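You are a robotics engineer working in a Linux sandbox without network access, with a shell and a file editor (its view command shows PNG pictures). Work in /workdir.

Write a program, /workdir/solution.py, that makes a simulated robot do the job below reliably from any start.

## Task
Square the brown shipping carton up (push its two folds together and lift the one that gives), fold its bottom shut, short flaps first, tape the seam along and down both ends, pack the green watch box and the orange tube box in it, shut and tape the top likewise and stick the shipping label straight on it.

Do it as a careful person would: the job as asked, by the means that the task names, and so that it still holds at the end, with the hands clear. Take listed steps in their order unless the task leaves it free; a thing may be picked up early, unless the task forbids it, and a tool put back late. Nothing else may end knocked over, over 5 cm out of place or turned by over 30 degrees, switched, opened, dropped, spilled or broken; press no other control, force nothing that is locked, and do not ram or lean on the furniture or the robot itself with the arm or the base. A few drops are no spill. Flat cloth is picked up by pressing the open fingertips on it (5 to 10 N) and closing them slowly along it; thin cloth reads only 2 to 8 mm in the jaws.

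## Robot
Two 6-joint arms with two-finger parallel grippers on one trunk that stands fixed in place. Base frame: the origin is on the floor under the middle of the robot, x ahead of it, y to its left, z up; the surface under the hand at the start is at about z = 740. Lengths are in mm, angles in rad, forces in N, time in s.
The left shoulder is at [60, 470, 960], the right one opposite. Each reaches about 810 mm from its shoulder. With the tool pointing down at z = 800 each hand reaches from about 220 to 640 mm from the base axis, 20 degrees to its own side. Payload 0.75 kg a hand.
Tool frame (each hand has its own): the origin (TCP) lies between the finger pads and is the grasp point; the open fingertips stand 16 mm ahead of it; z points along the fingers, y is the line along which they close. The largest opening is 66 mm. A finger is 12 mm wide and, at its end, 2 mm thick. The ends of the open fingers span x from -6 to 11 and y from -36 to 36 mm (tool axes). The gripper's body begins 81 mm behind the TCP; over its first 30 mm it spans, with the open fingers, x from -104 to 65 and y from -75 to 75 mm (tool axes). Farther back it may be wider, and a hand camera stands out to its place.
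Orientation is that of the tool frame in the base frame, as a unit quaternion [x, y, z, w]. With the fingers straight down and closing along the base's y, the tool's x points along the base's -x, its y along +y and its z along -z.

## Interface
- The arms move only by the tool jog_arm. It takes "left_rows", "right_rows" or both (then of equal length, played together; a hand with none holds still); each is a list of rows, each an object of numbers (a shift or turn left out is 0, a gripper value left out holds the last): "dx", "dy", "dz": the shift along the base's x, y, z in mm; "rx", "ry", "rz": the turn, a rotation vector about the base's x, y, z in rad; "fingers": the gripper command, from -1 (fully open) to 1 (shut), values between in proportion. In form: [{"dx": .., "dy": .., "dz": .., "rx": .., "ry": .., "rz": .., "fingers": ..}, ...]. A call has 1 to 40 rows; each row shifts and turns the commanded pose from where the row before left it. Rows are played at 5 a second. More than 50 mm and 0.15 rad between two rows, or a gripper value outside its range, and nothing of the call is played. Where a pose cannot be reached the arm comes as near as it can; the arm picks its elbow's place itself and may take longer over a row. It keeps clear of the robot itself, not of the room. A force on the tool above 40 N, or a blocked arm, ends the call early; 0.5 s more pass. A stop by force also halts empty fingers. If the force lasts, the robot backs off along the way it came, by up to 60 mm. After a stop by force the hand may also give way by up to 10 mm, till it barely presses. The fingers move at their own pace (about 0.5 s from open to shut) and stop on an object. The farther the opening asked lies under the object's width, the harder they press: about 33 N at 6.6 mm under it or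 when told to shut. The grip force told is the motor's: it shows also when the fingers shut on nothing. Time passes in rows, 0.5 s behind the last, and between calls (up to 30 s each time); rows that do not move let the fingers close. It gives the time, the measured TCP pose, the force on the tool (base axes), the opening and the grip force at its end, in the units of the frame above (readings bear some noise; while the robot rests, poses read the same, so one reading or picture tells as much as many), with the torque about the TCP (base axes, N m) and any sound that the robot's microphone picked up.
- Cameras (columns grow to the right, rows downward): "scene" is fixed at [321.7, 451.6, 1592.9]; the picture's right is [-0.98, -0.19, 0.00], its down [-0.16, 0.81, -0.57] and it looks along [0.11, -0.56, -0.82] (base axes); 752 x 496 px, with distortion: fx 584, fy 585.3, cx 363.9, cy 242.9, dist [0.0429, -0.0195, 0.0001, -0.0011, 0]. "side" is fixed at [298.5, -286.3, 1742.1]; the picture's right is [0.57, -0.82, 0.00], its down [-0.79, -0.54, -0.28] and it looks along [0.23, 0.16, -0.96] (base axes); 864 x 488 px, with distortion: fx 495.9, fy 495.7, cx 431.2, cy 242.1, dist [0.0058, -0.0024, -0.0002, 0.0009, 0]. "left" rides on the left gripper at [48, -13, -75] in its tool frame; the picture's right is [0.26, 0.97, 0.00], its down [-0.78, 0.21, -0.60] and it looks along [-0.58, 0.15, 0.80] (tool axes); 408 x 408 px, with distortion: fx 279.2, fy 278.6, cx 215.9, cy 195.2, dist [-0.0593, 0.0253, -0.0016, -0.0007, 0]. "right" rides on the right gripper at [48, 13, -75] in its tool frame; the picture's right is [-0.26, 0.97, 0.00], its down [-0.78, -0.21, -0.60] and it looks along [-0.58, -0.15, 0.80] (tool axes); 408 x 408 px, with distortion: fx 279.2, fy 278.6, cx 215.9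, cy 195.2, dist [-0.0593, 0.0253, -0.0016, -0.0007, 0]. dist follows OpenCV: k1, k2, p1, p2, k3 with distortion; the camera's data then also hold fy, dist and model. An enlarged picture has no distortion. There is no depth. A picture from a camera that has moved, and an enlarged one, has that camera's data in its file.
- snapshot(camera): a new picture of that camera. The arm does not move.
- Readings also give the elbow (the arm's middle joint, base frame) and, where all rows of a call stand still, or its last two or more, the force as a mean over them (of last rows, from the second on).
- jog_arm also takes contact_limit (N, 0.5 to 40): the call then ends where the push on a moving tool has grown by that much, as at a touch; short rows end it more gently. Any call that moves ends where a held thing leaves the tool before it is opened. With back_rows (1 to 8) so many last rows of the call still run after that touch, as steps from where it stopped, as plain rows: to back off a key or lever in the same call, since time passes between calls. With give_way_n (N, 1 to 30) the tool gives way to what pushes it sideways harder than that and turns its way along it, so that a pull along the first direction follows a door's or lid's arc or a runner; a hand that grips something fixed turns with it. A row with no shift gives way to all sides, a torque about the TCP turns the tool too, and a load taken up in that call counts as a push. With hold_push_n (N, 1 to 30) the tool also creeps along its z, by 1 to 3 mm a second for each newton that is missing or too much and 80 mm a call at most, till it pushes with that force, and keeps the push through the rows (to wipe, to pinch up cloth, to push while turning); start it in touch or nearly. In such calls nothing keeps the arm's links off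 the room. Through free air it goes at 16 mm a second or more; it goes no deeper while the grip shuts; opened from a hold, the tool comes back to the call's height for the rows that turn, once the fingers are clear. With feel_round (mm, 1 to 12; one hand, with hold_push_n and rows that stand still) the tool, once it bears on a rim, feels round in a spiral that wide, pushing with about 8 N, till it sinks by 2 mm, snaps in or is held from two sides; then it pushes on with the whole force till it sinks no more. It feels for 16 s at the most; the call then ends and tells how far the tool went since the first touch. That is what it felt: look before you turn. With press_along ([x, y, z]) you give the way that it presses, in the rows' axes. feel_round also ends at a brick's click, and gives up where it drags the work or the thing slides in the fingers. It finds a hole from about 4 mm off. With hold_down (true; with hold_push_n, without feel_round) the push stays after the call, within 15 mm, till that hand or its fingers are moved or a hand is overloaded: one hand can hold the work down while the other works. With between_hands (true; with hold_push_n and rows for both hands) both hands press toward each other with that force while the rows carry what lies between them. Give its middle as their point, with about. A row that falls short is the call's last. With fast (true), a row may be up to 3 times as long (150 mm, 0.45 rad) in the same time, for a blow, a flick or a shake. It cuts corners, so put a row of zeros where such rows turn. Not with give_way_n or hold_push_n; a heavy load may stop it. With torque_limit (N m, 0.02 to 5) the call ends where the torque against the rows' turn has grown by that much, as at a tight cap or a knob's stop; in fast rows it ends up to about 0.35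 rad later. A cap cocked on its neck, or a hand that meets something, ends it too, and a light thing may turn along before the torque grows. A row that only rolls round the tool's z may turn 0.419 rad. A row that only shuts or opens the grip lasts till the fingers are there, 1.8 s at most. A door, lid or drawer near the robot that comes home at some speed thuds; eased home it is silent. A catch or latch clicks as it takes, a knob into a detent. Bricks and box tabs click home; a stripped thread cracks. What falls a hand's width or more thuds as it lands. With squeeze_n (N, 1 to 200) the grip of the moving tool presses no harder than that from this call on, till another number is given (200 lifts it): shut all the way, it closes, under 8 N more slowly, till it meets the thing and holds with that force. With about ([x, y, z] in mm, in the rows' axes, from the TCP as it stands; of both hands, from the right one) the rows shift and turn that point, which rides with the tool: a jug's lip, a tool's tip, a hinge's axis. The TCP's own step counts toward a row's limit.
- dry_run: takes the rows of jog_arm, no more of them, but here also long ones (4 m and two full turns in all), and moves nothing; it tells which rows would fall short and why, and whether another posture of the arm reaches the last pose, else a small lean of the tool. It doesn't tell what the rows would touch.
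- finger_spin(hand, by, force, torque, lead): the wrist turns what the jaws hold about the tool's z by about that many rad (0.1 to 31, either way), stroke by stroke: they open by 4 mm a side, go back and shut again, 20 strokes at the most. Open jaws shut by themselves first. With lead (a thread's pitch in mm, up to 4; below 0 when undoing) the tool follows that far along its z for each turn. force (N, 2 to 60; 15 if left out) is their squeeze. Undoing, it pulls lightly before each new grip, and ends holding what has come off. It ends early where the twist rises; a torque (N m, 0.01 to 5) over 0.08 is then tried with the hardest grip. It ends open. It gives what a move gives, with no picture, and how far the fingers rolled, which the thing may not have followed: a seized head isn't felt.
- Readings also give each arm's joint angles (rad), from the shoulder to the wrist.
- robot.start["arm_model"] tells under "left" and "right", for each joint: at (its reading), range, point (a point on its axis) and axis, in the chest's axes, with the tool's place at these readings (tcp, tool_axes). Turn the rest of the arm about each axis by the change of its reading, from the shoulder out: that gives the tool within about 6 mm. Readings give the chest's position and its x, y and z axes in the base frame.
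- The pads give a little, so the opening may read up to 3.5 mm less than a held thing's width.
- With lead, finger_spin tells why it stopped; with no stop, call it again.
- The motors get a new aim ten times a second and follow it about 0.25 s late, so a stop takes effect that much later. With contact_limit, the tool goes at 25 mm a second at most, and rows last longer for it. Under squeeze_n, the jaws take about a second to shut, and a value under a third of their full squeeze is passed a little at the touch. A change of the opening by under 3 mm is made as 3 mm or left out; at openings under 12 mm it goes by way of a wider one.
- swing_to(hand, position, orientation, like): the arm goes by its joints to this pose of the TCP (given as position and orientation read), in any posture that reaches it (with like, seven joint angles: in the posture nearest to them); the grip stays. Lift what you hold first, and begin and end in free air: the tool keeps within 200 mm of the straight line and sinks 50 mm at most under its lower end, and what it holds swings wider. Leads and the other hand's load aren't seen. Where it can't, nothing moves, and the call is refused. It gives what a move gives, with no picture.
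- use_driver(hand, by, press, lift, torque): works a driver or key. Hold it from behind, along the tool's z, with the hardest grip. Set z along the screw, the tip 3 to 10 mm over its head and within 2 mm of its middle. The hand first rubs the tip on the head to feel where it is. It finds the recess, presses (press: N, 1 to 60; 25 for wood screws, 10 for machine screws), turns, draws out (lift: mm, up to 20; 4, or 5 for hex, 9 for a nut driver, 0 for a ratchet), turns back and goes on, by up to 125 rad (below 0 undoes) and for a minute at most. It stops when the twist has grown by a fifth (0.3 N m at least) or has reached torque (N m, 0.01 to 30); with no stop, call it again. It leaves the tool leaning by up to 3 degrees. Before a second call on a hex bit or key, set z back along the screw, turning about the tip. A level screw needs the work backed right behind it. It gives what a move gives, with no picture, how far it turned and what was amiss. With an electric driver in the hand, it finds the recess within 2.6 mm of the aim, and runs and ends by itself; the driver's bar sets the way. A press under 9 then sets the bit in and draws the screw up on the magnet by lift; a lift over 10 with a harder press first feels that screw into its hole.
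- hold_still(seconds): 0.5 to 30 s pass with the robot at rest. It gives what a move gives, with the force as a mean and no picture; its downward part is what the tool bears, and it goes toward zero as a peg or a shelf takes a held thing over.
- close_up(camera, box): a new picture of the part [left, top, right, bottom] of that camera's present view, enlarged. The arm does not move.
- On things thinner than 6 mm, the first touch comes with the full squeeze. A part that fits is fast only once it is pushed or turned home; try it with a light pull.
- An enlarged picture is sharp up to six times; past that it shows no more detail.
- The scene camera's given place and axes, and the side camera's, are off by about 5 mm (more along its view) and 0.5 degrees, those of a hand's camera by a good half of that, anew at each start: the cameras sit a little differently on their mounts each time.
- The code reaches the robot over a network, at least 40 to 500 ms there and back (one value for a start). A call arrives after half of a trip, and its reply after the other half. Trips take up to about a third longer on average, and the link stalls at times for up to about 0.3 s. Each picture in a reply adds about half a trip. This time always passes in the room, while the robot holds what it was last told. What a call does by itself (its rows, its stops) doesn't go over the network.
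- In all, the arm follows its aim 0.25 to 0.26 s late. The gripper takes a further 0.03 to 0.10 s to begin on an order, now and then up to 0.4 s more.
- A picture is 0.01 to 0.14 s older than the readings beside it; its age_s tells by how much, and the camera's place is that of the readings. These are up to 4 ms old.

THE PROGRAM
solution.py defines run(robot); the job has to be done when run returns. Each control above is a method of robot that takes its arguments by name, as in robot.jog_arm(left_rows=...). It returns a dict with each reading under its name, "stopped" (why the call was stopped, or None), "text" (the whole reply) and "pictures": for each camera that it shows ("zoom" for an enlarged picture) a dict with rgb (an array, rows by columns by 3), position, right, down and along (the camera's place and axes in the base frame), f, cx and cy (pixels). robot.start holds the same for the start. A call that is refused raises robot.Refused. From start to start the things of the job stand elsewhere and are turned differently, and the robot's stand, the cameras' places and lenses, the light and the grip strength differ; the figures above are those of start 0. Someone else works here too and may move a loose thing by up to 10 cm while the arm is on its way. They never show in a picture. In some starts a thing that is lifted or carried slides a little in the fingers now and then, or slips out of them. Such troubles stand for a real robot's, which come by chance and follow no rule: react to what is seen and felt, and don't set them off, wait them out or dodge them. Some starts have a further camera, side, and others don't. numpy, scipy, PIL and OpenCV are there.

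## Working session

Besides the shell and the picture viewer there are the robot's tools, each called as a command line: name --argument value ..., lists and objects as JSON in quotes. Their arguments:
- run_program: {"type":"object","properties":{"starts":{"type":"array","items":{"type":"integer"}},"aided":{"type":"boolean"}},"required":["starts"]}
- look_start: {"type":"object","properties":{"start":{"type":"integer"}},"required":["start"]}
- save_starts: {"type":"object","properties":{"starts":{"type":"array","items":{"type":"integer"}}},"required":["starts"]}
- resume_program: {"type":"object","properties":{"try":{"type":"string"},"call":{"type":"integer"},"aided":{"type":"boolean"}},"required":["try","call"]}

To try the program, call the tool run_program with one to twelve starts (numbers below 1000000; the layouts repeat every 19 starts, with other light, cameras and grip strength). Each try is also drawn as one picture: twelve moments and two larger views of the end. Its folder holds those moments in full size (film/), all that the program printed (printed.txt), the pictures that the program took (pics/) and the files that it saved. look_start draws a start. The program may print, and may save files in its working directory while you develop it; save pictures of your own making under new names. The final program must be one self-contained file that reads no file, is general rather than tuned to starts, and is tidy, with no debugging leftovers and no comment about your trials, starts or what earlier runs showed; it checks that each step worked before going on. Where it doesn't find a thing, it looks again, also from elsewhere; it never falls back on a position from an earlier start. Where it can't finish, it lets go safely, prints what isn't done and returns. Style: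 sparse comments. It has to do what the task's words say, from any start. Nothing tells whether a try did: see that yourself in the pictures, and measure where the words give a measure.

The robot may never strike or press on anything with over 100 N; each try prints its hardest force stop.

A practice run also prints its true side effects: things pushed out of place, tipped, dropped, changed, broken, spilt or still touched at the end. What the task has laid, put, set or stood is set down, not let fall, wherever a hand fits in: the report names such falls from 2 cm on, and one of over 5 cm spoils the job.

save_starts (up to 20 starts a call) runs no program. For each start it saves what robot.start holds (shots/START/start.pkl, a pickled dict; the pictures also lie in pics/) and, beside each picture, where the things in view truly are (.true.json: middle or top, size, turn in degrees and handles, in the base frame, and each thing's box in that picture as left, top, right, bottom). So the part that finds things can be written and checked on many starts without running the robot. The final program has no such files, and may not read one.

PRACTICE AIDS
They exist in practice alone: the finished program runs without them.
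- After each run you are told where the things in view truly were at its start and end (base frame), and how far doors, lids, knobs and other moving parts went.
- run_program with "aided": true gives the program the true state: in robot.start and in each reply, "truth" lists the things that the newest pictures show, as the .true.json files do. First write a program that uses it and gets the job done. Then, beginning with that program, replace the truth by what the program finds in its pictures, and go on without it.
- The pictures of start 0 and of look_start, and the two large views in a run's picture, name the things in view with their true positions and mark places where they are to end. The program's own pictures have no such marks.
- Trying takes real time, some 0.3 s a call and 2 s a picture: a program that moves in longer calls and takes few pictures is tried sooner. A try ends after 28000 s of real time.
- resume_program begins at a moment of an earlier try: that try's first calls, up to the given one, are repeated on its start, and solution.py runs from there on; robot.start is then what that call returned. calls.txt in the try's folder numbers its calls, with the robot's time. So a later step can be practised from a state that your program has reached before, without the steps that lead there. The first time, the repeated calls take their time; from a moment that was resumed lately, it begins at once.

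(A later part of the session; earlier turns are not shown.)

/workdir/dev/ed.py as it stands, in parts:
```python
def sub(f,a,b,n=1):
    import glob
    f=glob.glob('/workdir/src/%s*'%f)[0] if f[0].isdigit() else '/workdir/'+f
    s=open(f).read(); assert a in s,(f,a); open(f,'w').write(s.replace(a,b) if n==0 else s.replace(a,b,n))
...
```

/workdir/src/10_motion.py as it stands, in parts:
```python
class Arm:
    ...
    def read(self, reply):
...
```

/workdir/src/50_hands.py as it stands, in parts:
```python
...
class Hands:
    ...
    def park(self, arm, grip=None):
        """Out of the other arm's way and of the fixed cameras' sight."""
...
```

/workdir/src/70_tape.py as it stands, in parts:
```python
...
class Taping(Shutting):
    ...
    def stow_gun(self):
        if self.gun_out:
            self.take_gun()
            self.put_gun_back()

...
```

```bash
cd /workdir; cat src/85_job.py; cat src/75_pack.py
```

```text
class Job(Labelling):
    def steps(self):
        def shut(end):
            return [('fold the far short flap of the ' + end, lambda: self.fold_short_flap(FAR)),
                    ('fold the near short flap of the ' + end, lambda: self.fold_short_flap(NEAR)),
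                    ('fold the long flaps of the %s and tape them' % end, self.tape_shut)]

        return [('find the things', self.survey), ('square the carton', self.square), *shut('bottom'),
                ('turn the carton over', self.turn_over), ('open its top', self.splay),
                ('pack the green box', self.pack_green), ('pack the orange box', self.pack_orange), *shut('top'),
                ('stick the label on', self.label), ('clear the hands', lambda: self.park(self.right))]

    def free(self, arm):
        """Takes a hand off the work. It keeps a box that it carries, and puts the gun back."""
        if self.carried and self.carried[0] is arm:
            if self.holds(*self.carried[:2]):
                return self.leave(arm, max(0, TABLE + 230 - arm.point[2]) * Z)
            self.carried = None
        if arm.weight[0] and arm.opening > 15:
            self.leave(arm, 60 * Z)
            return self.put_gun_back()
        arm.let_go()
        if arm is self.left and self.on_seam:
            return self.release_seam()
        if arm.point[2] < TABLE + 280:
            grip = {arm: max(OPEN, 1 - (arm.opening + 20) / 33)} if arm.opening > 1 and arm.squeeze > 3 else None
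            self.rig.move({arm: [(None, None)]}, grip, {arm: 0 * Z}, rest=2, squeeze_n=200)
            self.leave(arm, 15 * Z - 30 * arm.goal[1][:, 2], 70 * Z - 60 * arm.goal[1][:, 2])

    def recover(self, why):
        for arm in (self.right, self.left):
            self.free(arm)
        empty = [arm for arm in (self.left, self.right) if not len(arm.held)]
        for arm in empty:
            self.park(arm)
        if self.carton:
            self.see_carton(empty[-1])

    def persist(self, step, tries=8):
        trouble = None
        for _ in range(tries):
            try:
                self.retrying = trouble is not None
                if trouble:
                    self.recover(trouble)
                return step()
            except (Trouble, self.rig.robot.Refused) as why:
                trouble = why
        raise trouble

    def give_up(self):
        """Sets a carried box back where it was taken, and clears the hands."""
        if self.carried:
                self.set_back()
        for act in (self.free, self.park):
            for arm in (self.right, self.left):
                    act(arm)


INSIDE = 6  # the height of the carton's floor


class Packing(Taping):
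    def quarter_roll(self, middle, R0, first):
        """Rolls the carton onto its next face, away from the robot."""
        half = vec(LONG / 2 + CARD, SHORT / 2 + CARD, (HEIGHT + FLAP + CARD) / 2)
        goal, turn = vec(*self.place[:2], 0), wrap(self.place[2] - math.atan2(R0[1, 0], R0[0, 0]))
        steps = [(0, 0, 32), (0, 0, 1)] + [(t, 18, 1) for t in np.linspace(0, 1, 7)] + [(1, 0, 1), (1, 0, 32)]

        def roll(side):
            way = []
            for t, up, off in steps:
                angle = (t + (not first)) * math.pi / 2
                R = rot_z(t * turn) @ R0 @ rot_y(angle)
                centre = (middle + t * (goal - middle)) * (1, 1, 0) + (TABLE + abs(R[2]) @ half + up) * Z
                a = rad(8) * math.cos(angle)
                hand = frame(R @ vec(0, -side * math.cos(a), -math.sin(a)), R[:, 0] * (side if first else -side))
                way.append(with_point(TIP, centre + R @ vec(-35, side * (half[1] + off), 45 if first else -24), hand))
            return way

        self.clasp(roll, R0[:, 1])
        self.things['bulk'] = block(goal + (TABLE + 108) * Z, rot_z(self.place[2]), (186, 157, 217))

    def turn_over(self):
        x, y, yaw = self.place
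        if self.carton and self.carton.lower[LEFT] < 45:
            self.quarter_roll(self.carton.p, self.carton.R, True)
            self.carton = None
        if not self.carton:
            self.quarter_roll(vec(x, y, 0), rot_z(yaw), False)
            del self.things['bulk']
            self.carton = Carton(vec(x, y, TABLE + HEIGHT + 2), rot_z(yaw), 0, (0, 0, 0, 0), (90, 90, 90, 90))
            self.note('turned')
        self.park(self.left)
        self.see_carton(self.right)

    def grips(self, name, tilts):
        """Ways to hold a box by its long sides, as poses in its own frame, the better ones first."""
        for along, cost in ((-12, 0), (0, 0), (12, 2), (-20, 4)):
            for tilt in tilts:
                yield with_point(TIP, vec(along, 0, GOODS[name][2] / 2 - 15), fork(-X, 90 - tilt)), cost

    def plan_packing(self, name, floor, spots):
        """The arm and its grip, and where the carton is to stand while it takes the box."""
        self.places, best = self.free_places(), (-99, None)
        cartons = [self.carton] + [self.carton.moved(place) for place in self.places]
        for arm in (self.left, self.right):
            for grip, cost in self.grips(name, (18, 24, 12, 6)):
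                if best[0] > 7 - cost:
                    break
                takes = [min(10, self.taking(arm, name, grip, carton)[0]) for carton in cartons]
                if max(takes) < -2:
                    continue
                for j, under in enumerate(cartons):
                    put = self.putting(arm, name, grip, under, floor, spots(arm))[0]
                    for i, take in enumerate(takes):
                        worth = min(take, put) - cost - 3 * (i > 0) - 3 * (i != j) - 0.1 * (i + j)
                        if min(take, put) >= -2 and worth > best[0] and (i == j or (arm is self.left and j > 0)):
                            best = worth, (arm, grip, cartons[i].pose)
        self.planned((name, round(best[0], 1), best[1] and (best[1][0].name, best[1][1][0], best[1][1][1][:, 2], best[1][2])))
        return best[1]

    def taking(self, arm, name, grip, carton):
        pose, things = self.poses[name], self.around(arm, (name, 'arm', 'carton'), [carton.panels()])
        centre = on_table(pose, (self.floors[name] + GOODS[name][2] / 2) * Z)
        ways = [[(centre + B @ grip[0] + up * Z, B @ grip[1]) for up in (75, 40, 0)] for B in (rot_z(pose[2]), rot_z(pose[2] + math.pi))]
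        return max(((*self.rate(arm, way, things, min(66, GOODS[name][1] + 14)), way) for way in ways), key=lambda t: t[0])

    def putting(self, arm, name, grip, carton, floor, spots):
        size, held, tried = GOODS[name], arm.held, []
        arm.held = placed(block(np.zeros(3), np.eye(3), size), -grip[1].T @ grip[0], grip[1].T)
        for x, y, yaw in spots:
            centre, B = carton.at(x, y, 0) * (1, 1, 0) + (floor + size[2] / 2) * Z, carton.R @ rot_z(rad(yaw))
            way = [(centre + B @ grip[0] + carton.R @ vec(0, back * arm.side, up), B @ grip[1]) for back, up in ((35, 945 - floor), (12, 870 - floor), (0, 45), (0, 0))]
            tried.append((*self.rate(arm, way, carton.panels()[:8], size[1] + 6, enough=10), way, arm.held))
        arm.held = held
        return max(tried, key=lambda t: t[0])

    def holds(self, arm, name):
        return abs(arm.opening - GOODS[name][1] + 1.5) < 4

    def check_grip(self, arm, name):
        if not self.holds(arm, name):
            raise Trouble('the %s box is not in the hand' % name)

    def grasp(self, arm, name, grip):
        rig = self.rig
        arm.tip = np.zeros(3)
        self.park(self.other(arm))
        _, q, way = self.taking(arm, name, grip, self.carton)
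        self.travel(arm, q, max(OPEN, 1 - (GOODS[name][1] + 14) / 33))
        self.still_there(name)
        for pose in way[1:]:
            rig.move({arm: [pose]}, step=12)
            rig.settle(arm)
        rig.go(arm, grip=SHUT, rest=7, squeeze_n=10)
        self.note('gripped')
        self.check_grip(arm, name)
        self.hold(arm, self.things.pop(name))
        self.carried = arm, name, way
        return way

    def set_down(self, arm, name, way):
        """Lowers the held box to the last of these poses, and comes back without it."""
        rig = self.rig
        rig.move({arm: way[:-1]}, step=15)
        rig.settle(arm)
        rig.move({arm: [(way[-1][0] + 12 * Z, way[-1][1])]}, step=10)
        self.note('low')
        rig.move({arm: [(way[-1][0] - 4 * Z, None)]}, step=3, rest=2)
        self.note('set')
        arm.let_go()
        self.carried = None
        rig.go(arm, grip=1 - (GOODS[name][1] + 8) / 33, rest=3, squeeze_n=200)
        rig.move({arm: way[-2::-1]}, step=15)
        self.note('packed')

    def set_back(self):
        arm, name, way = self.carried
        self.travel(arm, arm.solve(*way[0])[0])
        self.set_down(arm, name, way)
        self.lay(name, self.poses[name])

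    def pull_clear(self, name, more=solids()):
        """Sets a box that is hemmed in down where there is more room round it."""
        tried = [(min(8, self.taking(arm, name, grip, self.carton.moved(place))[0]) - cost - 3 * (i > 0), arm, grip, place)
                 for i, place in enumerate([self.carton.pose] + self.places) for arm in (self.left, self.right) for grip, cost in self.grips(name, (32, 18, 0))]
        room, arm, grip, place = max(tried, key=lambda t: t[0])
        if room < -6:
            raise Trouble('no hand can take the %s box' % name)
        self.bring_carton(place)
        board, raised = self.things['board'], self.floors[name] > 0
        others = np.concatenate([self.around(arm, (name, 'table', 'arm') + ('board',) * raised), more])
        _, q, way = self.taking(arm, name, grip, self.carton)

        def worth(d):
            middle = on_table(self.poses[name], 5 * Z) + d
            if middle[0] < self.edge + 50 or arm.trace([(p + d, R) for p, R in way], q)[0] < 0.03:
                return -99
            if raised and gaps(block(middle, np.eye(3), (4, 4, 4)), board)[0] > 0:
                return -99
            return gaps(placed(self.things[name], d, np.eye(3)), others)[0] - 0.15 * norm(d)

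        d = max(grid((-90, 90), (-90, 90), 0, 15), key=worth)
        self.planned(('pull', name, round(room), d))
        self.grasp(arm, name, grip)
        self.set_down(arm, name, [(way[-1][0] + shift, way[-1][1]) for shift in (14 * Z, d + 14 * Z, d)])
        self.leave(arm, 60 * Z)
        self.lay(name, self.poses[name] + d)

    def see_inside(self, name):
        """The box's place in the carton's frame, or None if it is not in there."""
        self.see_carton(self.right)
        box = self.carton
        for attempt in range(2):
            points = box.p + grid((-70, 70), (-40, 40), -50, 35) @ box.R.T
            self.watch(self.right, points, 300, attempt > 0, steep=True)
            views, fits = self.views(points), []
            for floor in {INSIDE, INSIDE + GOODS['green'][2] * (name == 'orange')}:
                model = box_model(name, floor)
                shown = [view.without(above(box.panels()[:8], TABLE + floor + GOODS[name][2])) for view in views]
                pose, clear, _ = model.fit(shown, model.search(shown, box.p - (85, 55, 0), box.p + (85, 55, 0), 9, np.radians(range(0, 360, 15))))
                like = model.resemblance(shown, pose)
                self.matched(name, shown, pose, clear, _, like)
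                fits += [(like * clear, pose)] * int(like > 0.15 and clear > 0.36)
            if fits:
                return (on_table(max(fits, key=lambda fit: fit[0])[1], 0 * Z) - box.p) @ box.R
        return None

    def pick(self, name, floor, spots):
        for _ in range(3):
            self.park(self.right)
            self.find(name, self.left, 1, 280)
            self.park(self.left)
            plan = self.plan_packing(name, floor, spots)
            if plan:
                break
            self.pull_clear(name)
        else:
            raise Trouble('no hand can put the %s box into the carton' % name)
        arm, self.grip, place = plan
        self.bring_carton(place)
        way = self.grasp(arm, name, self.grip)
        self.tried.add(name)
        self.rig.move({arm: way[:1]}, step=15, rest=3)
        self.note('lifted')

    def pack(self, name, floor, spots):
        if not self.carried:
            spot = self.see_inside(name) if name in self.tried else None
            if spot is not None:
                return spot
            self.pick(name, floor, spots)
        arm = self.carried[0]
        self.check_grip(arm, name)
        for within in (8, 3) if arm is self.left else ():
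            places = [self.carton.pose] + self.places
            rooms = [self.putting(arm, name, self.grip, self.carton.moved(place), floor, spots(arm))[0] - 5 * (i > 0) - 0.1 * i for i, place in enumerate(places)]
            if np.argmax(rooms):
                self.travel(arm, arm.solve(vec(340, 260, 980), arm.goal[1])[0])
                self.bring_carton(places[np.argmax(rooms)], within)
        room, q, way, arm.held = self.putting(arm, name, self.grip, self.carton, floor, spots(arm))
        if room < -4:
            self.set_back()
            raise Trouble('the %s box does not go in' % name)
        self.park(self.other(arm))
        self.travel(arm, q)
        self.check_grip(arm, name)
        self.carton_still_there()
        self.rig.settle(arm)
        self.set_down(arm, name, way)
        self.park(self.left)
        spot = self.see_inside(name)
        if spot is None:
            raise Trouble('the %s box is not in the carton' % name)
        return spot

    def free_places(self):
        """Places for the carton, from as near to the left arm as the things allow towards the right."""
        things, places = np.concatenate([s for name, s in self.things.items() if name != 'table']), []
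        for x in (max(self.edge + 115, 370), max(self.edge + 80, 305)):
            ys = [y for y in range(-50, -330, -5) if gaps(block(vec(x, y, TABLE + 50), np.eye(3), (217, 157, 90)), things)[0] > 12]
            places += [(x, y, 0.0) for y in (ys[:1] if places else ys[::9][:4])]
        return places

    def packed(self, name):
        self.things.pop(name, None)
        self.poses.pop(name, None)

    def pack_green(self):
        """The boxes go one on the other in the middle, where the short flaps pass them."""
        self.stack = self.pack('green', TABLE + INSIDE, lambda arm: [(x, y * arm.side, yaw * arm.side) for yaw in (90, 105) for y in (-17, -8) for x in (0, -6)])
        self.packed('green')

    def pack_orange(self):
        x, y, _ = self.stack
        self.pack('orange', TABLE + INSIDE + GOODS['green'][2], lambda arm: [(x, np.clip(y, -8, 8), 90 * arm.side)])
        self.packed('orange')
        self.choose_place()
```

```bash
cd /workdir; cat dev/xjob.py; cat dev/exp.py; cat dev/mk.sh; cat dev/ed.py; cat src/90_run.py; cat src/50_hands.py; cat src/55_survey.py
```

```text
class Counting:
    def __init__(self, robot, n=0):
        self.robot, self.n, self.start, self.Refused = robot, n, robot.start, robot.Refused

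    def __getattr__(self, name):
        f = getattr(self.robot, name)
        def call(**k):
            self.n += 1
            return f(**k)
        return call


def tblock(t, grow=0):
    return block(vec(*t['centre']), rot_z(rad(t['yaw'])), vec(*t['size']) + grow)


class Truthful:
    def note(self, tag=''):
        c = self.true_carton(False)
        loc = (lambda a: (a.point - c.p) @ c.R) if c else (lambda a: a.point)
        if SIM: return
        print('%-10s t=%.0f' % (tag, self.rig.last['time_s']), *[v for a in (self.left, self.right) if not c or norm(loc(a)) < 330 for v in (a.name[0].upper(), np.round(loc(a)).astype(int), np.round(a.force).astype(int))], 'op %.1f %.1f' % (self.left.opening, self.right.opening),
              *((np.round(c.p).astype(int), 'yaw %.0f tilt %.0f skew %.0f' % (np.degrees(np.arctan2(c.R[1, 0], c.R[0, 0])), np.degrees(np.arccos(c.R[2, 2])), c.skew), np.round(np.nan_to_num(c.upper, nan=999)).astype(int), np.round(np.nan_to_num(c.lower, nan=999)).astype(int)) if c else (angs(), [TR['carton'].get(k) for k in ('centre', 'yaw', 'tilt')])))
        if tag in ('gripped', 'lifted', 'low', 'set', 'packed') and c:
            print('      ', *[v for n in ('green watch box', 'orange tube box') if n in TR for v in (n[:5], np.round((vec(*TR[n]['centre']) - c.p) @ c.R), TR[n]['yaw'], TR[n]['tilt'])], 'op', self.left.opening, self.rig.last['left_grip_force'])
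        if tag in getattr(self, 'labels', ()):
            arm = self.left
            self.rig.zoom('scene', self.carton.at(0, 30, 20), 130)
            t = TR.get('shipping label'); print('      label', t and {k: t[k] for k in ('centre', 'yaw', 'tilt', 'size', 'foot_top_z') if k in t}, t and c and np.round((vec(*t['centre']) - c.p) @ c.R), arm.opening)
        if tag in getattr(self, 'shots', ()):
            self.rig.look('scene')
        if tag in getattr(self, 'zooms', ()):
            for n in self.rig.fixed: self.rig.zoom(n, self.carton.p, 190)
        if self.right.weight[0] and 'handles' in TR.get('red tape gun', {}) and c:
            p, R = self.right.pose; G = R @ GUN_HOLD.T; t = TR['red tape gun']; c0 = vec(*t['centre'])
            turn = np.cross(unit(G @ vec(-93.4, -17, 0)), unit(vec(*t['handles'][0]) - c0)); roller = c0 + rot(turn) @ G @ ROLLER
            print('      roller', np.round((roller - c.p) @ c.R).astype(int), 'off in gun', np.round((roller - p - G @ (ROLLER - GUN_GRIP)) @ G).astype(int), 'turn', np.round(np.degrees(turn @ G), 1), 'T', np.round(self.rig.last['right_torque'], 1))

    def chosen(self, arm, way_for, best):
        print('  choose', arm.name, getattr(way_for, 'func', way_for).__name__, 'room %.1f' % best[0], tuple(getattr(o, '__name__', o) for o in best[1]), best[3])
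        if best[0] < 8:
            things, how = self.asked; q = best[3]; T = things(*best[1]) if callable(things) else things
            for i, pose in enumerate(best[2]):
                q, room = arm.solve(*pose, q); parts = arm_solids(arm, q, np.broadcast_to(how.get('opening'), len(best[2]))[i]); k = how.get('skip', 0)
                g = gaps(parts[k:], T); h = gaps(parts[:-2], TRUNK) - 10; j = gaps(T, parts[k:]).argmin()
                if min(g.min(), h.min(), 150 * room, 150 * (abs(q[4]) - 0.25)) < best[0] + 4 or room < 0:
                    print('     pose', i, pose[0], 'q', q, 'room %.2f' % room, 'part', g.argmin() + k, 'gap %.1f' % g.min(), 'to', T[j, :8].mean(0), 'trunk', h.argmin(), '%.1f' % h.min())

    def choose(self, arm, way_for, options, things, least=2, **how):
        self.asked = things, how
        return super().choose(arm, way_for, options, things, least, **how)

    def true_carton(self, look=True):
        if SIM: return self.carton
        if look:
            self.rig.look('scene')
        t = lambda n, k: vec(*TR['carton ' + n][k])
        try:
            f, b = vec(*TR['carton']['centre']), t('back wall', 'centre')
            down = unit(t('left wall', 'axis')); ex = unit(t('left wall', 'pivot') - t('back wall', 'pivot'))
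        except KeyError:
            return None
        a = lambda n: TR.get('carton ' + n + ' flap', {}).get('now', np.nan)
        bottom, top = ([a(w + ' ' + e) for w in ('left', 'front', 'right', 'back')] for e in ('bottom', 'top'))
        if abs(down[2]) < 0.7: return None
        R = frame(down, np.cross(down, ex)); skew = 90 - ang('left wall')
        if down[2] < 0:
            R = R * (-1, 1, -1); skew = -skew
            bottom, top = [[v[2], v[1], v[0], v[3]] for v in (top, bottom)]
        return Carton((f + b) / 2 + 53 * R[:, 2], R, skew, bottom, top)

    def dump(self, tag, views, **more):
        self.dumps = getattr(self, 'dumps', 0) + 1
        if not SIM: pickle.dump(dict(views=pack_views(views), TR=TR, things=self.things, poses=self.poses, **more), open('d%03d_%s.pkl' % (self.dumps, tag), 'wb'))

    def matched(self, name, views, pose, clear, shown, like):
        t = true_pose(name); sym = 180 if name in GOODS else 360
        print('  match %-7s' % name, np.round(pose[:2]).astype(int), '%4.0f' % np.degrees(pose[2]), 'views %d clear %.2f shown %.1f like %.2f' % (len(views), clear, shown, like),
              '' if t is None else 'err %s %.0f' % (np.round(pose[:2] - t[:2]).astype(int), (np.degrees(pose[2] - t[2]) + sym / 2) % sym - sym / 2))
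        self.dump(name, views, pose=pose)

    def adjust(self, pose, sights):
        pose, mis = super().adjust(pose, sights)
        print('  calib', [n[0] for n, _, _ in sights], np.round(mis, 1).tolist())
        if 'carton left wall' in TR or 'carton' in TR:
            GAUGE[:] = np.zeros(3), 0.0
            TR.update({n: gauged(t) for n, t in RAW.items()}); t = true_flat()
            GAUGE[1] = wrap(pose[2] - t[2]); GAUGE[0] = np.r_[pose[:2] - rot_z(GAUGE[1])[:2, :2] @ t[:2], 0]
            TR.update({n: gauged(t) for n, t in RAW.items()})
            print('  gauge', pose[:2] - t[:2], np.degrees(GAUGE[1]).round(2))
        return pose, mis

    def see_raised_flap(self):
        if SIM:
            self.n_flap = getattr(self, 'n_flap', -44) + 44; return min(self.n_flap, int(ARGS[0]) if ARGS else 44)
        a = super().see_raised_flap(); pose = self.poses['flat']
        print('  flap', a, 'true', -TR.get('carton back bottom flap', {}).get('now', 0))
        self.dump('flap', self.seen, pose=pose)
        return a

    def recover(self, why):
        print('TROUBLE', why); self.note('trouble')
        if SIM: raise why
        return super().recover(why)

    def planned(self, what):
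        print('  planned', what)

    def survey(self):
        if not SIM:
            super().survey(); print('  edge', self.edge); return
        self.edge = LAYOUT['edge']; self.floors = dict(green=9, orange=9)
        self.things = {'table': solids(corners((180, 1100), (-900, 900), (300, TABLE)))}
        for n, p in LAYOUT['poses'].items(): self.lay(n, p)
        self.park(self.left); self.park(self.right)

    def still_there(self, name, *a):
        return self.poses[name] if SIM else super().still_there(name, *a)

    def find(self, name, arm, first=0, distance=340):
        if not SIM: return super().find(name, arm, first, distance)
        self.lay(name, self.poses[name])
        if first: self.watch(arm, self.things[name][:, :8].reshape(-1, 3), distance)
        return self.poses[name]

    def carton_still_there(self):
        if not SIM: super().carton_still_there()

    def label_askew(self):
        return 0 if SIM else super().label_askew()

    def begin_tape(self):
        if SIM: self.rig.sounds = type('L', (list,), dict(clear=lambda s: None))(['rip'])
        r = super().begin_tape()
        if not r: print('  TAPE not begun')
        return r

    def along_seam(self):
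        r = super().along_seam()
        if not r: print('  TAPE seam not heard')
        return r or SIM

    def down_near_wall(self):
        return super().down_near_wall() or SIM

    def see_inside(self, name):
        if SIM: return vec(0, -12, 0)
        spot = super().see_inside(name); print('  inside', name, spot); return spot

    def see_carton(self, arm, bends=True):
        if SIM: return self.watch(arm, self.carton_points(), 400)
        prior, ok = self.carton, True
        try:
            super().see_carton(arm, bends)
        except Trouble:
            if not (CRUTCH and self.true_carton(False)): raise
            ok = False
        c = self.true_carton(False)
        if c:
            c.upper = np.where(np.isnan(c.upper), self.carton.upper, c.upper)
            if not ok or norm((c.pose - self.carton.pose) * (1, 1, 100)) > 7 or abs(c.upper - self.carton.upper).max() > 14 or abs(c.skew - self.carton.skew) > 5:
                print('  VISION FAIL')
                if CRUTCH: self.carton = prior.moved(c.pose).but(skew=c.skew, upper=c.upper)
        self.note('seen')

    def fitted(self, box, clear, shown, arm):
        c = self.true_carton(False)
        print('  fit%s views %d clear %.2f shown %.1f' % (' ' if arm else '?', len(self.seen), clear, shown),
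              *(('err', np.round(box.p - c.p).astype(int), '%.0f skew %.0f' % (np.degrees(wrap(box.yaw - c.yaw)), box.skew - c.skew), np.round(np.nan_to_num(box.upper - c.upper)).astype(int)) if c else (box.pose, box.skew, box.upper)))
        self.dump('carton', self.seen, prior=self.carton.__dict__, true=c and c.__dict__, arm=bool(arm))

    def taped(self, *what):
        print('  TAPE', what)


CRUTCH = False
SIM = NO_SIDE = False


def freeze(v):
    if isinstance(v, Carton): return ('Carton', v.__dict__)
    if isinstance(v, Camera): return ('Camera', {k: x for k, x in v.__dict__.items() if k not in ('rgb', 'given')}, v.rgb.shape)
    if isinstance(v, Arm): return ('Arm', v.name)
    if isinstance(v, tuple) and v and isinstance(v[0], Arm): return None
    return v


def thaw(v, rig):
    if isinstance(v, tuple) and v and isinstance(v[0], str):
        if v[0] == 'Carton': return Carton(**v[1])
        if v[0] == 'Arm': return rig.arms[v[1]]
        if v[0] == 'Camera':
            cam = Camera.__new__(Camera); cam.__dict__.update(v[1]); cam.rgb = np.zeros(v[2], np.uint8); return cam
    return v


def xrun(robot, cls, stages, state=None):
    """Runs the stages, with a checkpoint after each."""
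    if NO_SIDE and 'side' in robot.start.get('pictures', {}): del robot.start['pictures']['side']
    robot = Counting(robot)
    job = cls(robot); rig = job.rig; JOBS.append(job)
    done = []
    if state:
        d = pickle.loads(zlib.decompress(state))
        robot.n, done = d['n'], d['done']
        RAW.update(d['RAW']); GAUGE[:] = d['GAUGE']; TR.update({n: gauged(t) for n, t in RAW.items()})
        for h, a in rig.arms.items():
            a.__dict__.update({k: thaw(v, rig) for k, v in d['arms'][h].items()}); a.read(robot.start) if not SIM else None
        rig.fixed_err = d['fixed_err']; rig.fixed = {n: thaw(c, rig) for n, c in d['fixed'].items()}
        for k, v in d['job'].items(): setattr(job, k, thaw(v, rig))
        if SIM:
            for a in rig.arms.values(): robot.robot.sync(a)
    rig.heard(robot.start)
    for i, (name, step) in enumerate(job.steps()[:stages]):
        if i < len(done): continue
        print('==', i, name, 't=%.0f' % rig.last['time_s'], 'calls', robot.n, 'cpu %.0f' % time.process_time())
        try:
            job.persist(step)
        except Trouble as e:
            print('GAVE UP', e); job.note('trouble')
            if SIM: raise
            job.give_up()
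            return job
        done.append(name)
        plain = {k: freeze(v) for k, v in job.__dict__.items() if k not in ('rig', 'left', 'right', 'shots', 'asked', 'seen')}
        d = dict(n=robot.n, done=done, RAW=RAW, GAUGE=GAUGE, arms={h: {k: freeze(v) for k, v in a.__dict__.items()} for h, a in rig.arms.items()}, fixed_err=rig.fixed_err, job=plain,
                 fixed={n: freeze(c) for n, c in rig.fixed.items()})
        open('ck%02d.pkl' % i, 'wb').write(zlib.compress(pickle.dumps(d)))
    print('== end t=%.0f' % rig.last['time_s'], 'calls', robot.n, 'cpu %.0f' % time.process_time())
    return job
class Dev(Truthful, Job):
    labels = ('laying',)


def run(robot):
    xrun(robot, Dev, 99, STATE)
#!/bin/bash
# mk.sh [run-dir-prefix stage]   (embeds the checkpoint after that stage)
cd /workdir; cat src/[0-8]*.py dev/xlib.py dev/xjob.py > solution.py
python3 - "$@" >> solution.py <<'P'
import sys,glob,pickle,zlib
a=sys.argv[1:]
if len(a)>1:
    d=sorted(glob.glob('/workdir/runs/%s'%a[0]) or glob.glob('/workdir/runs/%s*'%a[0]))[-1]; b=open(d+'/ck%02d.pkl'%int(a[1]),'rb').read()
    print('STATE =',repr(b)); s=pickle.loads(zlib.decompress(b)); sys.stderr.write('resume %s call %d after %s\n'%(d.split('/')[-1],s['n'],s['done'][-1]))
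else: print('STATE = None')
P
cat dev/exp.py >> solution.py; python3 -m py_compile solution.py
def sub(f,a,b,n=1):
    import glob
    f=glob.glob('/workdir/src/%s*'%f)[0] if f[0].isdigit() else '/workdir/'+f
    s=open(f).read(); assert a in s,(f,a); open(f,'w').write(s.replace(a,b) if n==0 else s.replace(a,b,n))
def between(f,a,b,new):
    import glob
    f=glob.glob('/workdir/src/%s*'%f)[0] if f[0].isdigit() else '/workdir/'+f
    s=open(f).read(); i=s.index(a); j=len(s) if b is None else s.index(b,i+1); open(f,'w').write(s[:i]+new+s[j:])


def run(robot):
    job = Job(robot)
    steps = job.steps()
    for i, (_, step) in enumerate(steps):
        try:
            job.persist(step)
        except Exception as why:
            job.give_up()
            print('Stopped: %s. Not done: %s.' % (why, '; '.join(name for name, _ in steps[i:])))
            return
    print('The carton is packed, taped and labelled.')


TIP = vec(0, 0, 16)
WORK = grid((300, 580), (-380, 20), TABLE + 40, 57)
WEDGE = 33  # degrees between a finger's pad and its back


class Hands:
    """Moves that keep clear of the known things."""

    def __init__(self, robot):
        self.rig = Rig(robot)
        self.left, self.right = self.rig.left, self.rig.right
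        self.things, self.poses, self.floors, self.grey = {}, {}, {}, {}
        self.rng = np.random.default_rng(0)
        self.carton = self.carried = None
        self.tried, self.retrying = set(), False

    def around(self, arm, without=(), extra=()):
        parts = [solids()] + [s for name, s in self.things.items() if name not in without] + list(extra)
        if self.carton and 'carton' not in without:
            parts.append(self.carton.panels())
        if 'arm' not in without:
            parts.append(arm_solids(self.other(arm)))
        return np.concatenate(parts)

    def rate(self, arm, way, things, opening=None, skip=0, enough=20, at_end=solids()):
        """How much room a way leaves, in mm or the like, and the posture to begin it in."""
        q, room = arm.posture(way)
        if room < 0:
            return -100 + room, q
        qs = [q]
        for pose in way[1:]:
            qs.append(arm.solve(*pose, qs[-1])[0])
        return min(enough, 150 * room, clearance(arm, qs, things, opening, skip).min(), clearance(arm, qs[-1:], at_end, np.ravel(opening)[-1])[0]), q

    def best(self, arm, way_for, options, things, **how):
        """The earliest option whose way leaves ample room, else the roomiest: the room, the option, its way and its posture."""
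        best, top = None, -1e9
        for i, option in enumerate(options):
            way = way_for(*option)
            room, q = self.rate(arm, way, things, **how)
            score = room - 0.1 * i - 5 * (q[4] < 0) - 0.3 * abs(q - arm.goal_q).sum()
            if score > top:
                best, top = (room, option, way, q), score
            if top >= how.get('enough', 20) - 1 - 0.1 * i:
                break
        return best

    def choose(self, arm, way_for, options, things, least=2, **how):
        best = self.best(arm, way_for, options, things, **how)
        self.chosen(arm, way_for, best)
        if best[0] < least:
            raise Trouble('the %s hand has no room' % arm.name)
        return best[1:]

    def chosen(self, arm, way_for, best):
        pass

    def other(self, arm):
        return self.left if arm is self.right else self.right

    def travel(self, arm, q, grip=None):
        for _ in range(3):
            if arm.q[2] < 0.25:  # rows cannot steer a stretched arm
                arm.resync()
                self.rig.swing(arm, arm.q + vec(0, -0.3, 0.45, 0, -0.15, 0))
            opening, things = arm.opening if grip is None else max(arm.opening, 33 * (1 - grip)), self.around(arm)
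            way = next(filter(None, (find_way(arm, arm.goal_q, q, things, opening, margin) for margin in (28, 18, 10))), None)
            if way is None:
                raise Trouble('no free way for the %s hand' % arm.name)
            why = self.rig.sweep(arm, way, grip)
            if not why and abs(arm.q - q).max() < 0.2:
                return
            if why and why != 'out of reach':
                break
        raise Trouble('the %s hand was held up (%s)' % (arm.name, why))

    def hold(self, arm, parts):
        p, R = arm.pose
        arm.take(placed(parts, -R.T @ p, R.T))

    def leave(self, arm, *shifts, grip=None, step=15):
        """Takes the load off and draws the hand away, nearer to its shoulder where it would be out of reach."""
        p, R = arm.goal
        way, home = [], unit((arm.shoulder - p) * (1, 1, 0))
        for d in shifts:
            way.append(next(((p + d + k * home, R) for k in range(0, 60, 4) if arm.solve(p + d + k * home, R)[1] > 0.005), (p, R)))
        self.rig.move({arm: way}, None if grip is None else {arm: grip}, {arm: 0 * Z}, step=step)

    def share(self, name, points, postures={}):
        """How many of the points a camera would see."""
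        rig = self.rig
        if name in HANDS:
            arm = rig.arms[name]
            cam = arm.lens.at(*arm.camera(postures.get(arm, arm.q)))
        else:
            cam = rig.corrected(name, rig.fixed[name])
        parts = np.concatenate([in_sight(arm, cam, postures.get(arm, arm.q)) for arm in rig.arms.values()])
        return np.mean(cam.inside(cam.project(points), 5) & ~hidden(cam.pos, points, parts))

    def park(self, arm, grip=None):
        """Out of the other arm's way and of the fixed cameras' sight."""
        postures = [arm.solve(vec(x, y * arm.side, z), fork(X, 90), vec(0, 0, 1.5, 0, 1.5, 0))[0]
                    for x, y, z in ((300, 380, 1080), (260, 300, 1120), (300, 560, 1080), (240, 700, 1100))]
        worth = [sum(self.share(name, WORK, {arm: q}) for name in self.rig.fixed) - 0.04 * i for i, q in enumerate(postures)]
        q = postures[np.argmax(worth)]
        if abs(q - arm.goal_q).max() > 0.01:
            self.travel(arm, q, grip)


# How each thing looks, the region in which it is sought, the step of the search and the yaws.
SOUGHT = {'flat': (flat_model(), (280, -520), (640, 120), 20, np.arange(0, 180, 8)),
          'leaflet': (leaflet_model(), (650, -520), (960, 120), 20, np.arange(-30, 31, 6)),
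          'gun': (gun_model(), (280, -780), (720, -170), 12, np.arange(-176, 181, 8)),
          'label': (label_model(), (440, -160), (720, 360), 10, np.arange(-48, 49, 8)),
          'green': (box_model('green'), (210, -130), (600, 420), 9, np.arange(0, 360, 15)),
          'orange': (box_model('orange'), (210, -130), (600, 420), 8, np.arange(0, 360, 15)),
          'board': (board_model(), (270, -60), (540, 360), 15, np.arange(-40, 41, 8))}
SHAPES = {'flat': block(6 * Z, np.eye(3), (SPAN, 258, 12)), 'leaflet': leaflet_solids(), 'gun': placed(GUN, 29 * Z, np.eye(3)),
          'label': np.concatenate([block(vec(26, 0, FEEDER[2] / 2), np.eye(3), FEEDER), block(FEEDER[2] * Z, np.eye(3), (*LABEL, 2))]),
          'board': block(BOARD[2] / 2 * Z, np.eye(3), BOARD),
          **{name: block((BOARD[2] + size[2] / 2) * Z, np.eye(3), size) for name, size in GOODS.items()}}


class Surveying(Hands):
    def view(self, name, P=None, half=0):
        cam = self.rig.zoom(name, P, half) if half and name not in HANDS else self.rig.look(name)
        free = free_view(self.rig, cam)
        if name not in self.grey:
            self.grey[name] = table_tone(cam, free)
        return View(cam, free, self.grey[name])

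    def views(self, points, least=0.25):
        """Pictures from all cameras that see enough of these points."""
        middle = points.mean(0)
        half = np.linalg.norm(points - middle, axis=1).max() + 70
        near = [h for h in HANDS if norm(self.rig.arms[h].point - middle) < 520]
        return [self.view(name, middle, half) for name in [*self.rig.fixed, *near] if self.share(name, points) >= least]

    def watch(self, arm, points, distance, anew=False, steep=False):
        """Takes the hand to where its camera sees the points and the arm hides few of them from the fixed cameras."""
        postures = view_postures(arm, points.mean(0), distance, self.rng, 0.4 if steep else 0.85) + [arm.goal_q] * (not anew and not steep)
        ways = np.array([norm((q - arm.goal_q) * (3, 3, 2, 1, 1.5, 0.7)) for q in postures])
        picks = np.argsort(abs(ways - 2.5 * anew))[:50]
        gap = clearance(arm, [postures[i] for i in picks], self.around(arm), 66)
        worth = {i: sum((1.5 if name == arm.name else 1) * self.share(name, points, {arm: postures[i]}) for name in (arm.name, *self.rig.fixed))
                 - 0.12 * abs(ways[i] - 2.5 * anew) for i in picks[gap > 35]}
        if worth and ways[max(worth, key=worth.get)]:
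            self.travel(arm, postures[max(worth, key=worth.get)], None if len(arm.held) else OPEN)

    def lay(self, name, pose):
        self.poses[name] = pose
        self.things[name] = placed(SHAPES[name], on_table(pose, 0 * Z), rot_z(pose[2]))

    def match(self, name, views, near=None):
        """The thing's pose in these pictures, first sought near its last place, or None."""
        model, low, high, step, yaws = SOUGHT[name]
        others = [self.things[n] for n in self.poses if n in self.things and n not in (name, 'board') and not {n, name} <= set(GOODS)]
        others.append(above(self.carton.panels(), TABLE + 45) if self.carton else solids())
        views = [view.without(np.concatenate(others)) for view in views]
        for wide in [False] * (near is not None) + [True]:
            guesses = model.search(views, low, high, step, np.radians(yaws)) if wide else [near]
            if name == 'flat' and wide:
                guesses = [guesses[0], guesses[0] + (0, 0, math.pi)]
            pose, clear, shown = model.fit(views, guesses, 1.5 * step)
            if name in GOODS:  # it may rest on the board, on the table or on both
                fits = {floor: box_model(name, floor).fit(views, [pose], 8) for floor in (9, 4, 0)}
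                self.floors[name] = max(fits, key=lambda floor: fits[floor][1] + 0.003 * floor)
                pose, clear, shown = fits[self.floors[name]]
            like = model.resemblance(views, pose)
            self.matched(name, views, pose, clear, shown, like)
            if shown > 0.4 and clear > (0.3 if name == 'leaflet' else 0.38) and like > (0.06 if name in ('leaflet', 'orange') else 0.15):
                return vec(*pose[:2], wrap(pose[2]))
        return None

    def matched(self, *found):
        pass

    def find(self, name, arm, first=0, distance=340):
        """Looks for a thing from where the hands are, and then from elsewhere."""
        _, low, high, _, _ = SOUGHT[name]
        for attempt in range(first, 5):
            if name in self.things and attempt < 2:
                points = self.things[name][:, :8].reshape(-1, 3)
                points = np.vstack([points, (points + points.mean(0)) / 2])
            else:
                points, distance = grid(*(np.array([low, high]).T * 0.8 + np.add(low, high)[:, None] * 0.1), TABLE + 30, 70), 430
            if attempt:
                self.watch(arm, points, distance, attempt > 1)
            self.seen = self.views(points)
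            pose = self.match(name, self.seen, self.poses.get(name))
            if pose is not None:
                self.lay(name, pose)
                return pose
        raise Trouble('the %s is not to be seen' % name)

    def still_there(self, name, within=9, turn=0.12):
        """A last look from close by, before the hand closes in."""
        before = self.poses[name]
        pose = self.match(name, self.views(block_edges(self.things[name], 40)[:, :3]), before)
        if pose is not None and (norm((pose - before)[:2]) > within or abs(math.sin(pose[2] - before[2])) > turn):
            self.lay(name, pose)
            raise Trouble('the %s has been moved' % name)

    def carton_points(self):
        return inner_points(self.carton.panels()[:8], 90)

    def see_carton(self, arm, bends=True):
        """Measures the opened carton; the hand goes to look, and looks again from elsewhere if need be."""
        for attempt in range(5):
            points = self.carton_points()
            self.watch(arm, np.vstack([points, WORK[::3]]) if attempt > 1 else points, 400 + 20 * attempt, attempt > 0)
            self.seen = self.views(points)
            for wide in (False, True):
                box, clear, shown = fit_carton(self.seen, self.carton, wide, bends)
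                self.fitted(box, clear, shown, arm)
                if clear > 0.31 - 0.02 * attempt and shown > 0.6:
                    self.carton = box
                    return
        raise Trouble('the carton is not to be seen standing')

    def fitted(self, *found):
        pass

    def carton_still_there(self):
        self.seen = self.views(self.carton_points())
        pose, clear, shown = carton_model(self.carton).fit(self.seen, [self.carton.pose], 5)
        self.fitted(self.carton.moved(pose), clear, shown, None)
        if shown > 0.4 and clear < 0.21:
            raise Trouble('the carton has been moved')

    def calibrate(self):
        """Finds the arms' and cameras' errors from pictures of the flat carton."""
        rig = self.rig

        def sight(name, pose, wide):
            cam = self.view(name, on_table(pose, 0 * Z), 270).cam
            found = match_flat(cam, free_view(rig, cam), pose, wide)
            return [(name, cam, found)] if found else []

        pose = self.poses['flat']
        for _ in range(3):
            sights = [s for name in rig.fixed for s in sight(name, pose, 18)]
            for arm, side in ((self.left, 1), (self.right, -1)):
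                target = on_table(pose, side * np.clip(-200 - side * pose[1], 0, 100) * np.sign(math.sin(pose[2])) * X)
                postures = view_postures(arm, target, 335, self.rng)
                self.park(self.other(arm))
                postures = telling_views(arm, [q for q, gap in zip(postures, clearance(arm, postures, self.around(arm), 66)) if gap > 40], 6)
                while postures:
                    self.travel(arm, postures.pop(int(np.argmin([abs(q - arm.goal_q).sum() for q in postures]))), OPEN)
                    sights += sight(arm.name, pose, 48)
            self.watch(self.right, on_table(pose, grid((-170, 170), (-120, 120), 5, 60)), 430)
            now = self.match('flat', [self.view(name) for name in rig.fixed], pose)
            if now is not None and norm((now - pose) * (1, 1, 200)) > 12:
                pose = now
            elif min(sum(name == hand for name, _, _ in sights) for hand in HANDS) >= 4:
                pose, misfit = self.adjust(pose, sights)
                if max(misfit) < 1.5:
                    return self.lay('flat', pose)
        raise Trouble('the arms could not be measured against the cameras')

    def adjust(self, pose, sights):
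        return adjust(self.rig, pose, sights)

    def survey(self):
        rig, left, right = self.rig, self.left, self.right
        self.things = {'table': solids(corners((180, 1100), (-900, 900), (300, TABLE))), 'unseen': solids(corners((180, 1100), (-900, 900), (TABLE, TABLE + 90))),
                       'leaflet': placed(leaflet_solids(500), vec(725, -200, TABLE), np.eye(3))}
        self.park(left)
        for attempt in range(3):
            self.watch(right, WORK, 430, attempt > 0)
            views = [self.view(name) for name in rig.fixed]
            for name in ('flat', 'leaflet'):
                for some in [views] + [[view] for view in views]:  # the cameras do not quite agree yet
                    pose = self.match(name, some)
                    if pose is not None:
                        self.lay(name, pose)
                        break
            if 'flat' in self.poses:
                break
        else:
            raise Trouble('the flat carton is not to be seen')
        self.calibrate()
        seen = []
        for arm, names, region in ((right, ['gun'], grid((320, 600), (-680, -400), TABLE + 30, 70)),
                                   (left, ['label', 'green', 'orange', 'board'], grid((280, 640), (-20, 300), TABLE + 30, 70))):
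            self.watch(arm, region, 420)
            views = self.views(region)
            seen += views
            for name in names:
                pose = self.match(name, views)
                self.lay(name, self.find(name, arm, 1) if pose is None else pose)
        seen += [self.view(name) for name in rig.fixed]
        pose = self.match('leaflet', seen, self.poses.get('leaflet'))
        if pose is not None:
            self.lay('leaflet', pose)
        self.edge = table_edge([view.without(np.concatenate([self.things[name] for name in self.poses])) for view in seen])
        del self.things['unseen']
        self.park(left)
```

```bash
cd /workdir; python3 - <<'P'
exec(open('dev/ed.py').read())
sub('75',"""        x, y, yaw = self.place
        if self.carton and""","""        x, y, yaw = self.place
        self.stow_gun()
        if self.carton and""")
sub('85',"('clear the hands', lambda: self.park(self.right))]","('put the tape gun back and clear the hands', self.finish)]\n\n    def finish(self):\n        self.stow_gun()\n        self.park(self.right)")
P
dev/mk.sh; cat dev/simall; time dev/simall; grep -E 'TROUBLE|GAVE|Error|== end' /tmp/sim_*.log
```

```text
#!/bin/bash
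# simall "starts" [args]
st=${1:-$(seq 0 18)}; shift
echo $st | tr ' ' '\n' | xargs -P2 -I{} sh -c "OMP_NUM_THREADS=1 python3 /workdir/dev/sim.py {} $* > /tmp/sim_{}.log 2>&1"
/tmp/sim_0.log:== end t=864 calls 420 cpu 11
/tmp/sim_1.log:== end t=837 calls 401 cpu 12
/tmp/sim_10.log:== end t=855 calls 416 cpu 10
/tmp/sim_11.log:== end t=845 calls 412 cpu 12
/tmp/sim_12.log:== end t=806 calls 403 cpu 9
/tmp/sim_13.log:== end t=889 calls 429 cpu 11
/tmp/sim_14.log:== end t=890 calls 439 cpu 13
/tmp/sim_15.log:== end t=862 calls 416 cpu 10
/tmp/sim_16.log:== end t=839 calls 419 cpu 10
/tmp/sim_17.log:== end t=883 calls 429 cpu 11
/tmp/sim_18.log:== end t=846 calls 405 cpu 10
/tmp/sim_2.log:== end t=805 calls 403 cpu 10
/tmp/sim_3.log:== end t=880 calls 429 cpu 11
/tmp/sim_4.log:== end t=904 calls 430 cpu 13
/tmp/sim_5.log:== end t=862 calls 412 cpu 11
/tmp/sim_6.log:== end t=854 calls 420 cpu 11
/tmp/sim_7.log:== end t=851 calls 412 cpu 11
/tmp/sim_8.log:== end t=945 calls 452 cpu 18
/tmp/sim_9.log:== end t=878 calls 422 cpu 12
real	1m52.274s
user	3m38.626s
sys	0m1.117s
```

```bash
cd /workdir; dev/mk.sh 075_start61 3
```

```text
resume 075_start61 call 210 after fold the near short flap of the bottom
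```

resume_program --try "075_start61" --call 210 --aided true

```text
start 61: the program ran to its end; ended at 1225 s after 573 calls; force stops 0; side effects: none; picture: runs/079_start61/film.png
truly, at the start (base frame, mm): brown shipping carton middle [382.0, -276.0, 742.0], turned -83.0 degrees; green watch box middle [401.0, -6.0, 770.0], turned -123.0 degrees; brown shipping carton inside top [335.0, -282.0, 818.0], turned -83.0 degrees; orange tube box middle [261.0, 107.0, 764.0], turned 10.0 degrees; shipping label middle [517.0, -24.0, 815.0], turned -107.0 degrees; order board middle [336.0, 26.0, 744.0], turned -78.0 degrees; brown shipping carton back wall middle [399.0, -425.0, 751.0], turned to 178.0 degrees (shut 90.0, open 0.0); brown shipping carton back bottom flap middle [309.0, -436.0, 751.0], turned to 0.0 degrees (shut 90.0, open 0.0); brown shipping carton right wall middle [403.0, -455.0, 744.0], turned to 2.0 degrees (shut 90.0, open 0.0); brown shipping carton back top flap middle [490.0, -415.0, 751.0], turned to 0.0 degrees (shut 90.0, open 0.0); brown shipping carton left wall middle [379.0, -246.0, 748.0], turned to 2.0 degrees (shut 90.0, open 0.0); brown shipping carton right bottom flap middle [316.0, -465.0, 744.0], turned to -0.0 degrees (shut 90.0, open 0.0); brown shipping carton front bottom flap middle [291.0, -287.0, 742.0], turned to 0.0 degrees (shut 90.0, open 0.0); brown shipping carton left bottom flap middle [292.0, -257.0, 748.0], turned to 0.0 degrees (shut 90.0, open 0.0); brown shipping carton right top flap middle [490.0, -445.0, 744.0], turned to -0.0 degrees (shut 90.0, open 0.0); brown shipping carton front top flap middle [473.0, -266.0, 742.0], turned to 0.0 degrees (shut 90.0, open 0.0)
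truly, at the end (base frame, mm): brown shipping carton middle [366.0, -103.0, 795.0], turned 3.0 degrees; green watch box middle [368.0, -162.0, 768.0], turned -102.0 degrees; orange tube box middle [370.0, -175.0, 808.0], turned 92.0 degrees; shipping label middle [366.0, -143.0, 850.0], turned -87.0 degrees; brown shipping carton left top flap middle [301.0, -184.0, 844.0], turned to 89.8 degrees (shut 90.0, open 0.0); brown shipping carton back top flap middle [372.0, -219.0, 848.0], turned to 90.1 degrees (shut 90.0, open 0.0); brown shipping carton front top flap middle [368.0, -141.0, 848.0], turned to 90.1 degrees (shut 90.0, open 0.0); brown shipping carton left wall middle [263.0, -186.0, 795.0], turned to 90.3 degrees (shut 90.0, open 0.0); brown shipping carton back wall middle [374.0, -257.0, 795.0], turned to 89.7 degrees (shut 90.0, open 0.0); brown shipping carton right top flap middle [439.0, -176.0, 844.0], turned to 89.8 degrees (shut 90.0, open 0.0); brown shipping carton left bottom flap middle [301.0, -184.0, 745.0], turned to 89.7 degrees (shut 90.0, open 0.0); brown shipping carton back bottom flap middle [372.0, -219.0, 742.0], turned to 90.0 degrees (shut 90.0, open 0.0); brown shipping carton right wall middle [477.0, -175.0, 795.0], turned to 90.3 degrees (shut 90.0, open 0.0); brown shipping carton front bottom flap middle [368.0, -141.0, 742.0], turned to 90.0 degrees (shut 90.0, open 0.0); brown shipping carton right bottom flap middle [439.0, -176.0, 745.0], turned to 89.7 degrees (shut 90.0, open 0.0)
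truly, parts that move: brown shipping carton back wall turns from 90 (shut) to 0 (open) degrees: 178 at the start, 89.4 to 178 on the way, 89.7 at the end; brown shipping carton back bottom flap turns from 90 (shut) to 0 (open) degrees: 0 at the start, -42.2 to 90.3 on the way, 90 at the end; brown shipping carton right wall turns from 90 (shut) to 0 (open) degrees: 2 at the start, 2 to 90.6 on the way, 90.3 at the end; brown shipping carton back top flap turns from 90 (shut) to 0 (open) degrees: 0 at the start, -72.6 to 90.3 on the way, 90.1 at the end; brown shipping carton left wall turns from 90 (shut) to 0 (open) degrees: 2 at the start, 2 to 90.6 on the way, 90.3 at the end; brown shipping carton right bottom flap turns from 90 (shut) to 0 (open) degrees: -0 at the start, -0 to 90.2 on the way, 89.7 at the end; brown shipping carton front bottom flap turns from 90 (shut) to 0 (open) degrees: 0 at the start, -1.4 to 90.3 on the way, 90 at the end; brown shipping carton left bottom flap turns from 90 (shut) to 0 (open) degrees: 0 at the start, 0 to 90.1 on the way, 89.7 at the end
```

```bash
cd /workdir; dev/lg "" "^== |TROUBLE|GAVE|VISION|TAPE|askew|force on|thud"
```

```text
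#### 079_start61
== 4 fold the long flaps of the bottom and tape them t=336 calls 210 cpu 0
  TAPE (True,)
== 5 turn the carton over t=527 calls 332 cpu 7
== 6 open its top t=610 calls 369 cpu 9
== 7 pack the green box t=648 calls 392 cpu 11
== 8 pack the orange box t=723 calls 444 cpu 18
== 9 fold the far short flap of the top t=788 calls 485 cpu 26
== 10 fold the near short flap of the top t=860 calls 540 cpu 31
== 11 fold the long flaps of the top and tape them t=909 calls 579 cpu 34
  TAPE not begun
  TAPE (False,)
  TAPE (True,)
== 12 stick the label on t=1144 calls 725 cpu 39
  planned ('askew', 0.813994826544884)
== 13 put the tape gun back and clear the hands t=1222 calls 782 cpu 41
== end t=1225 calls 783 cpu 41
```

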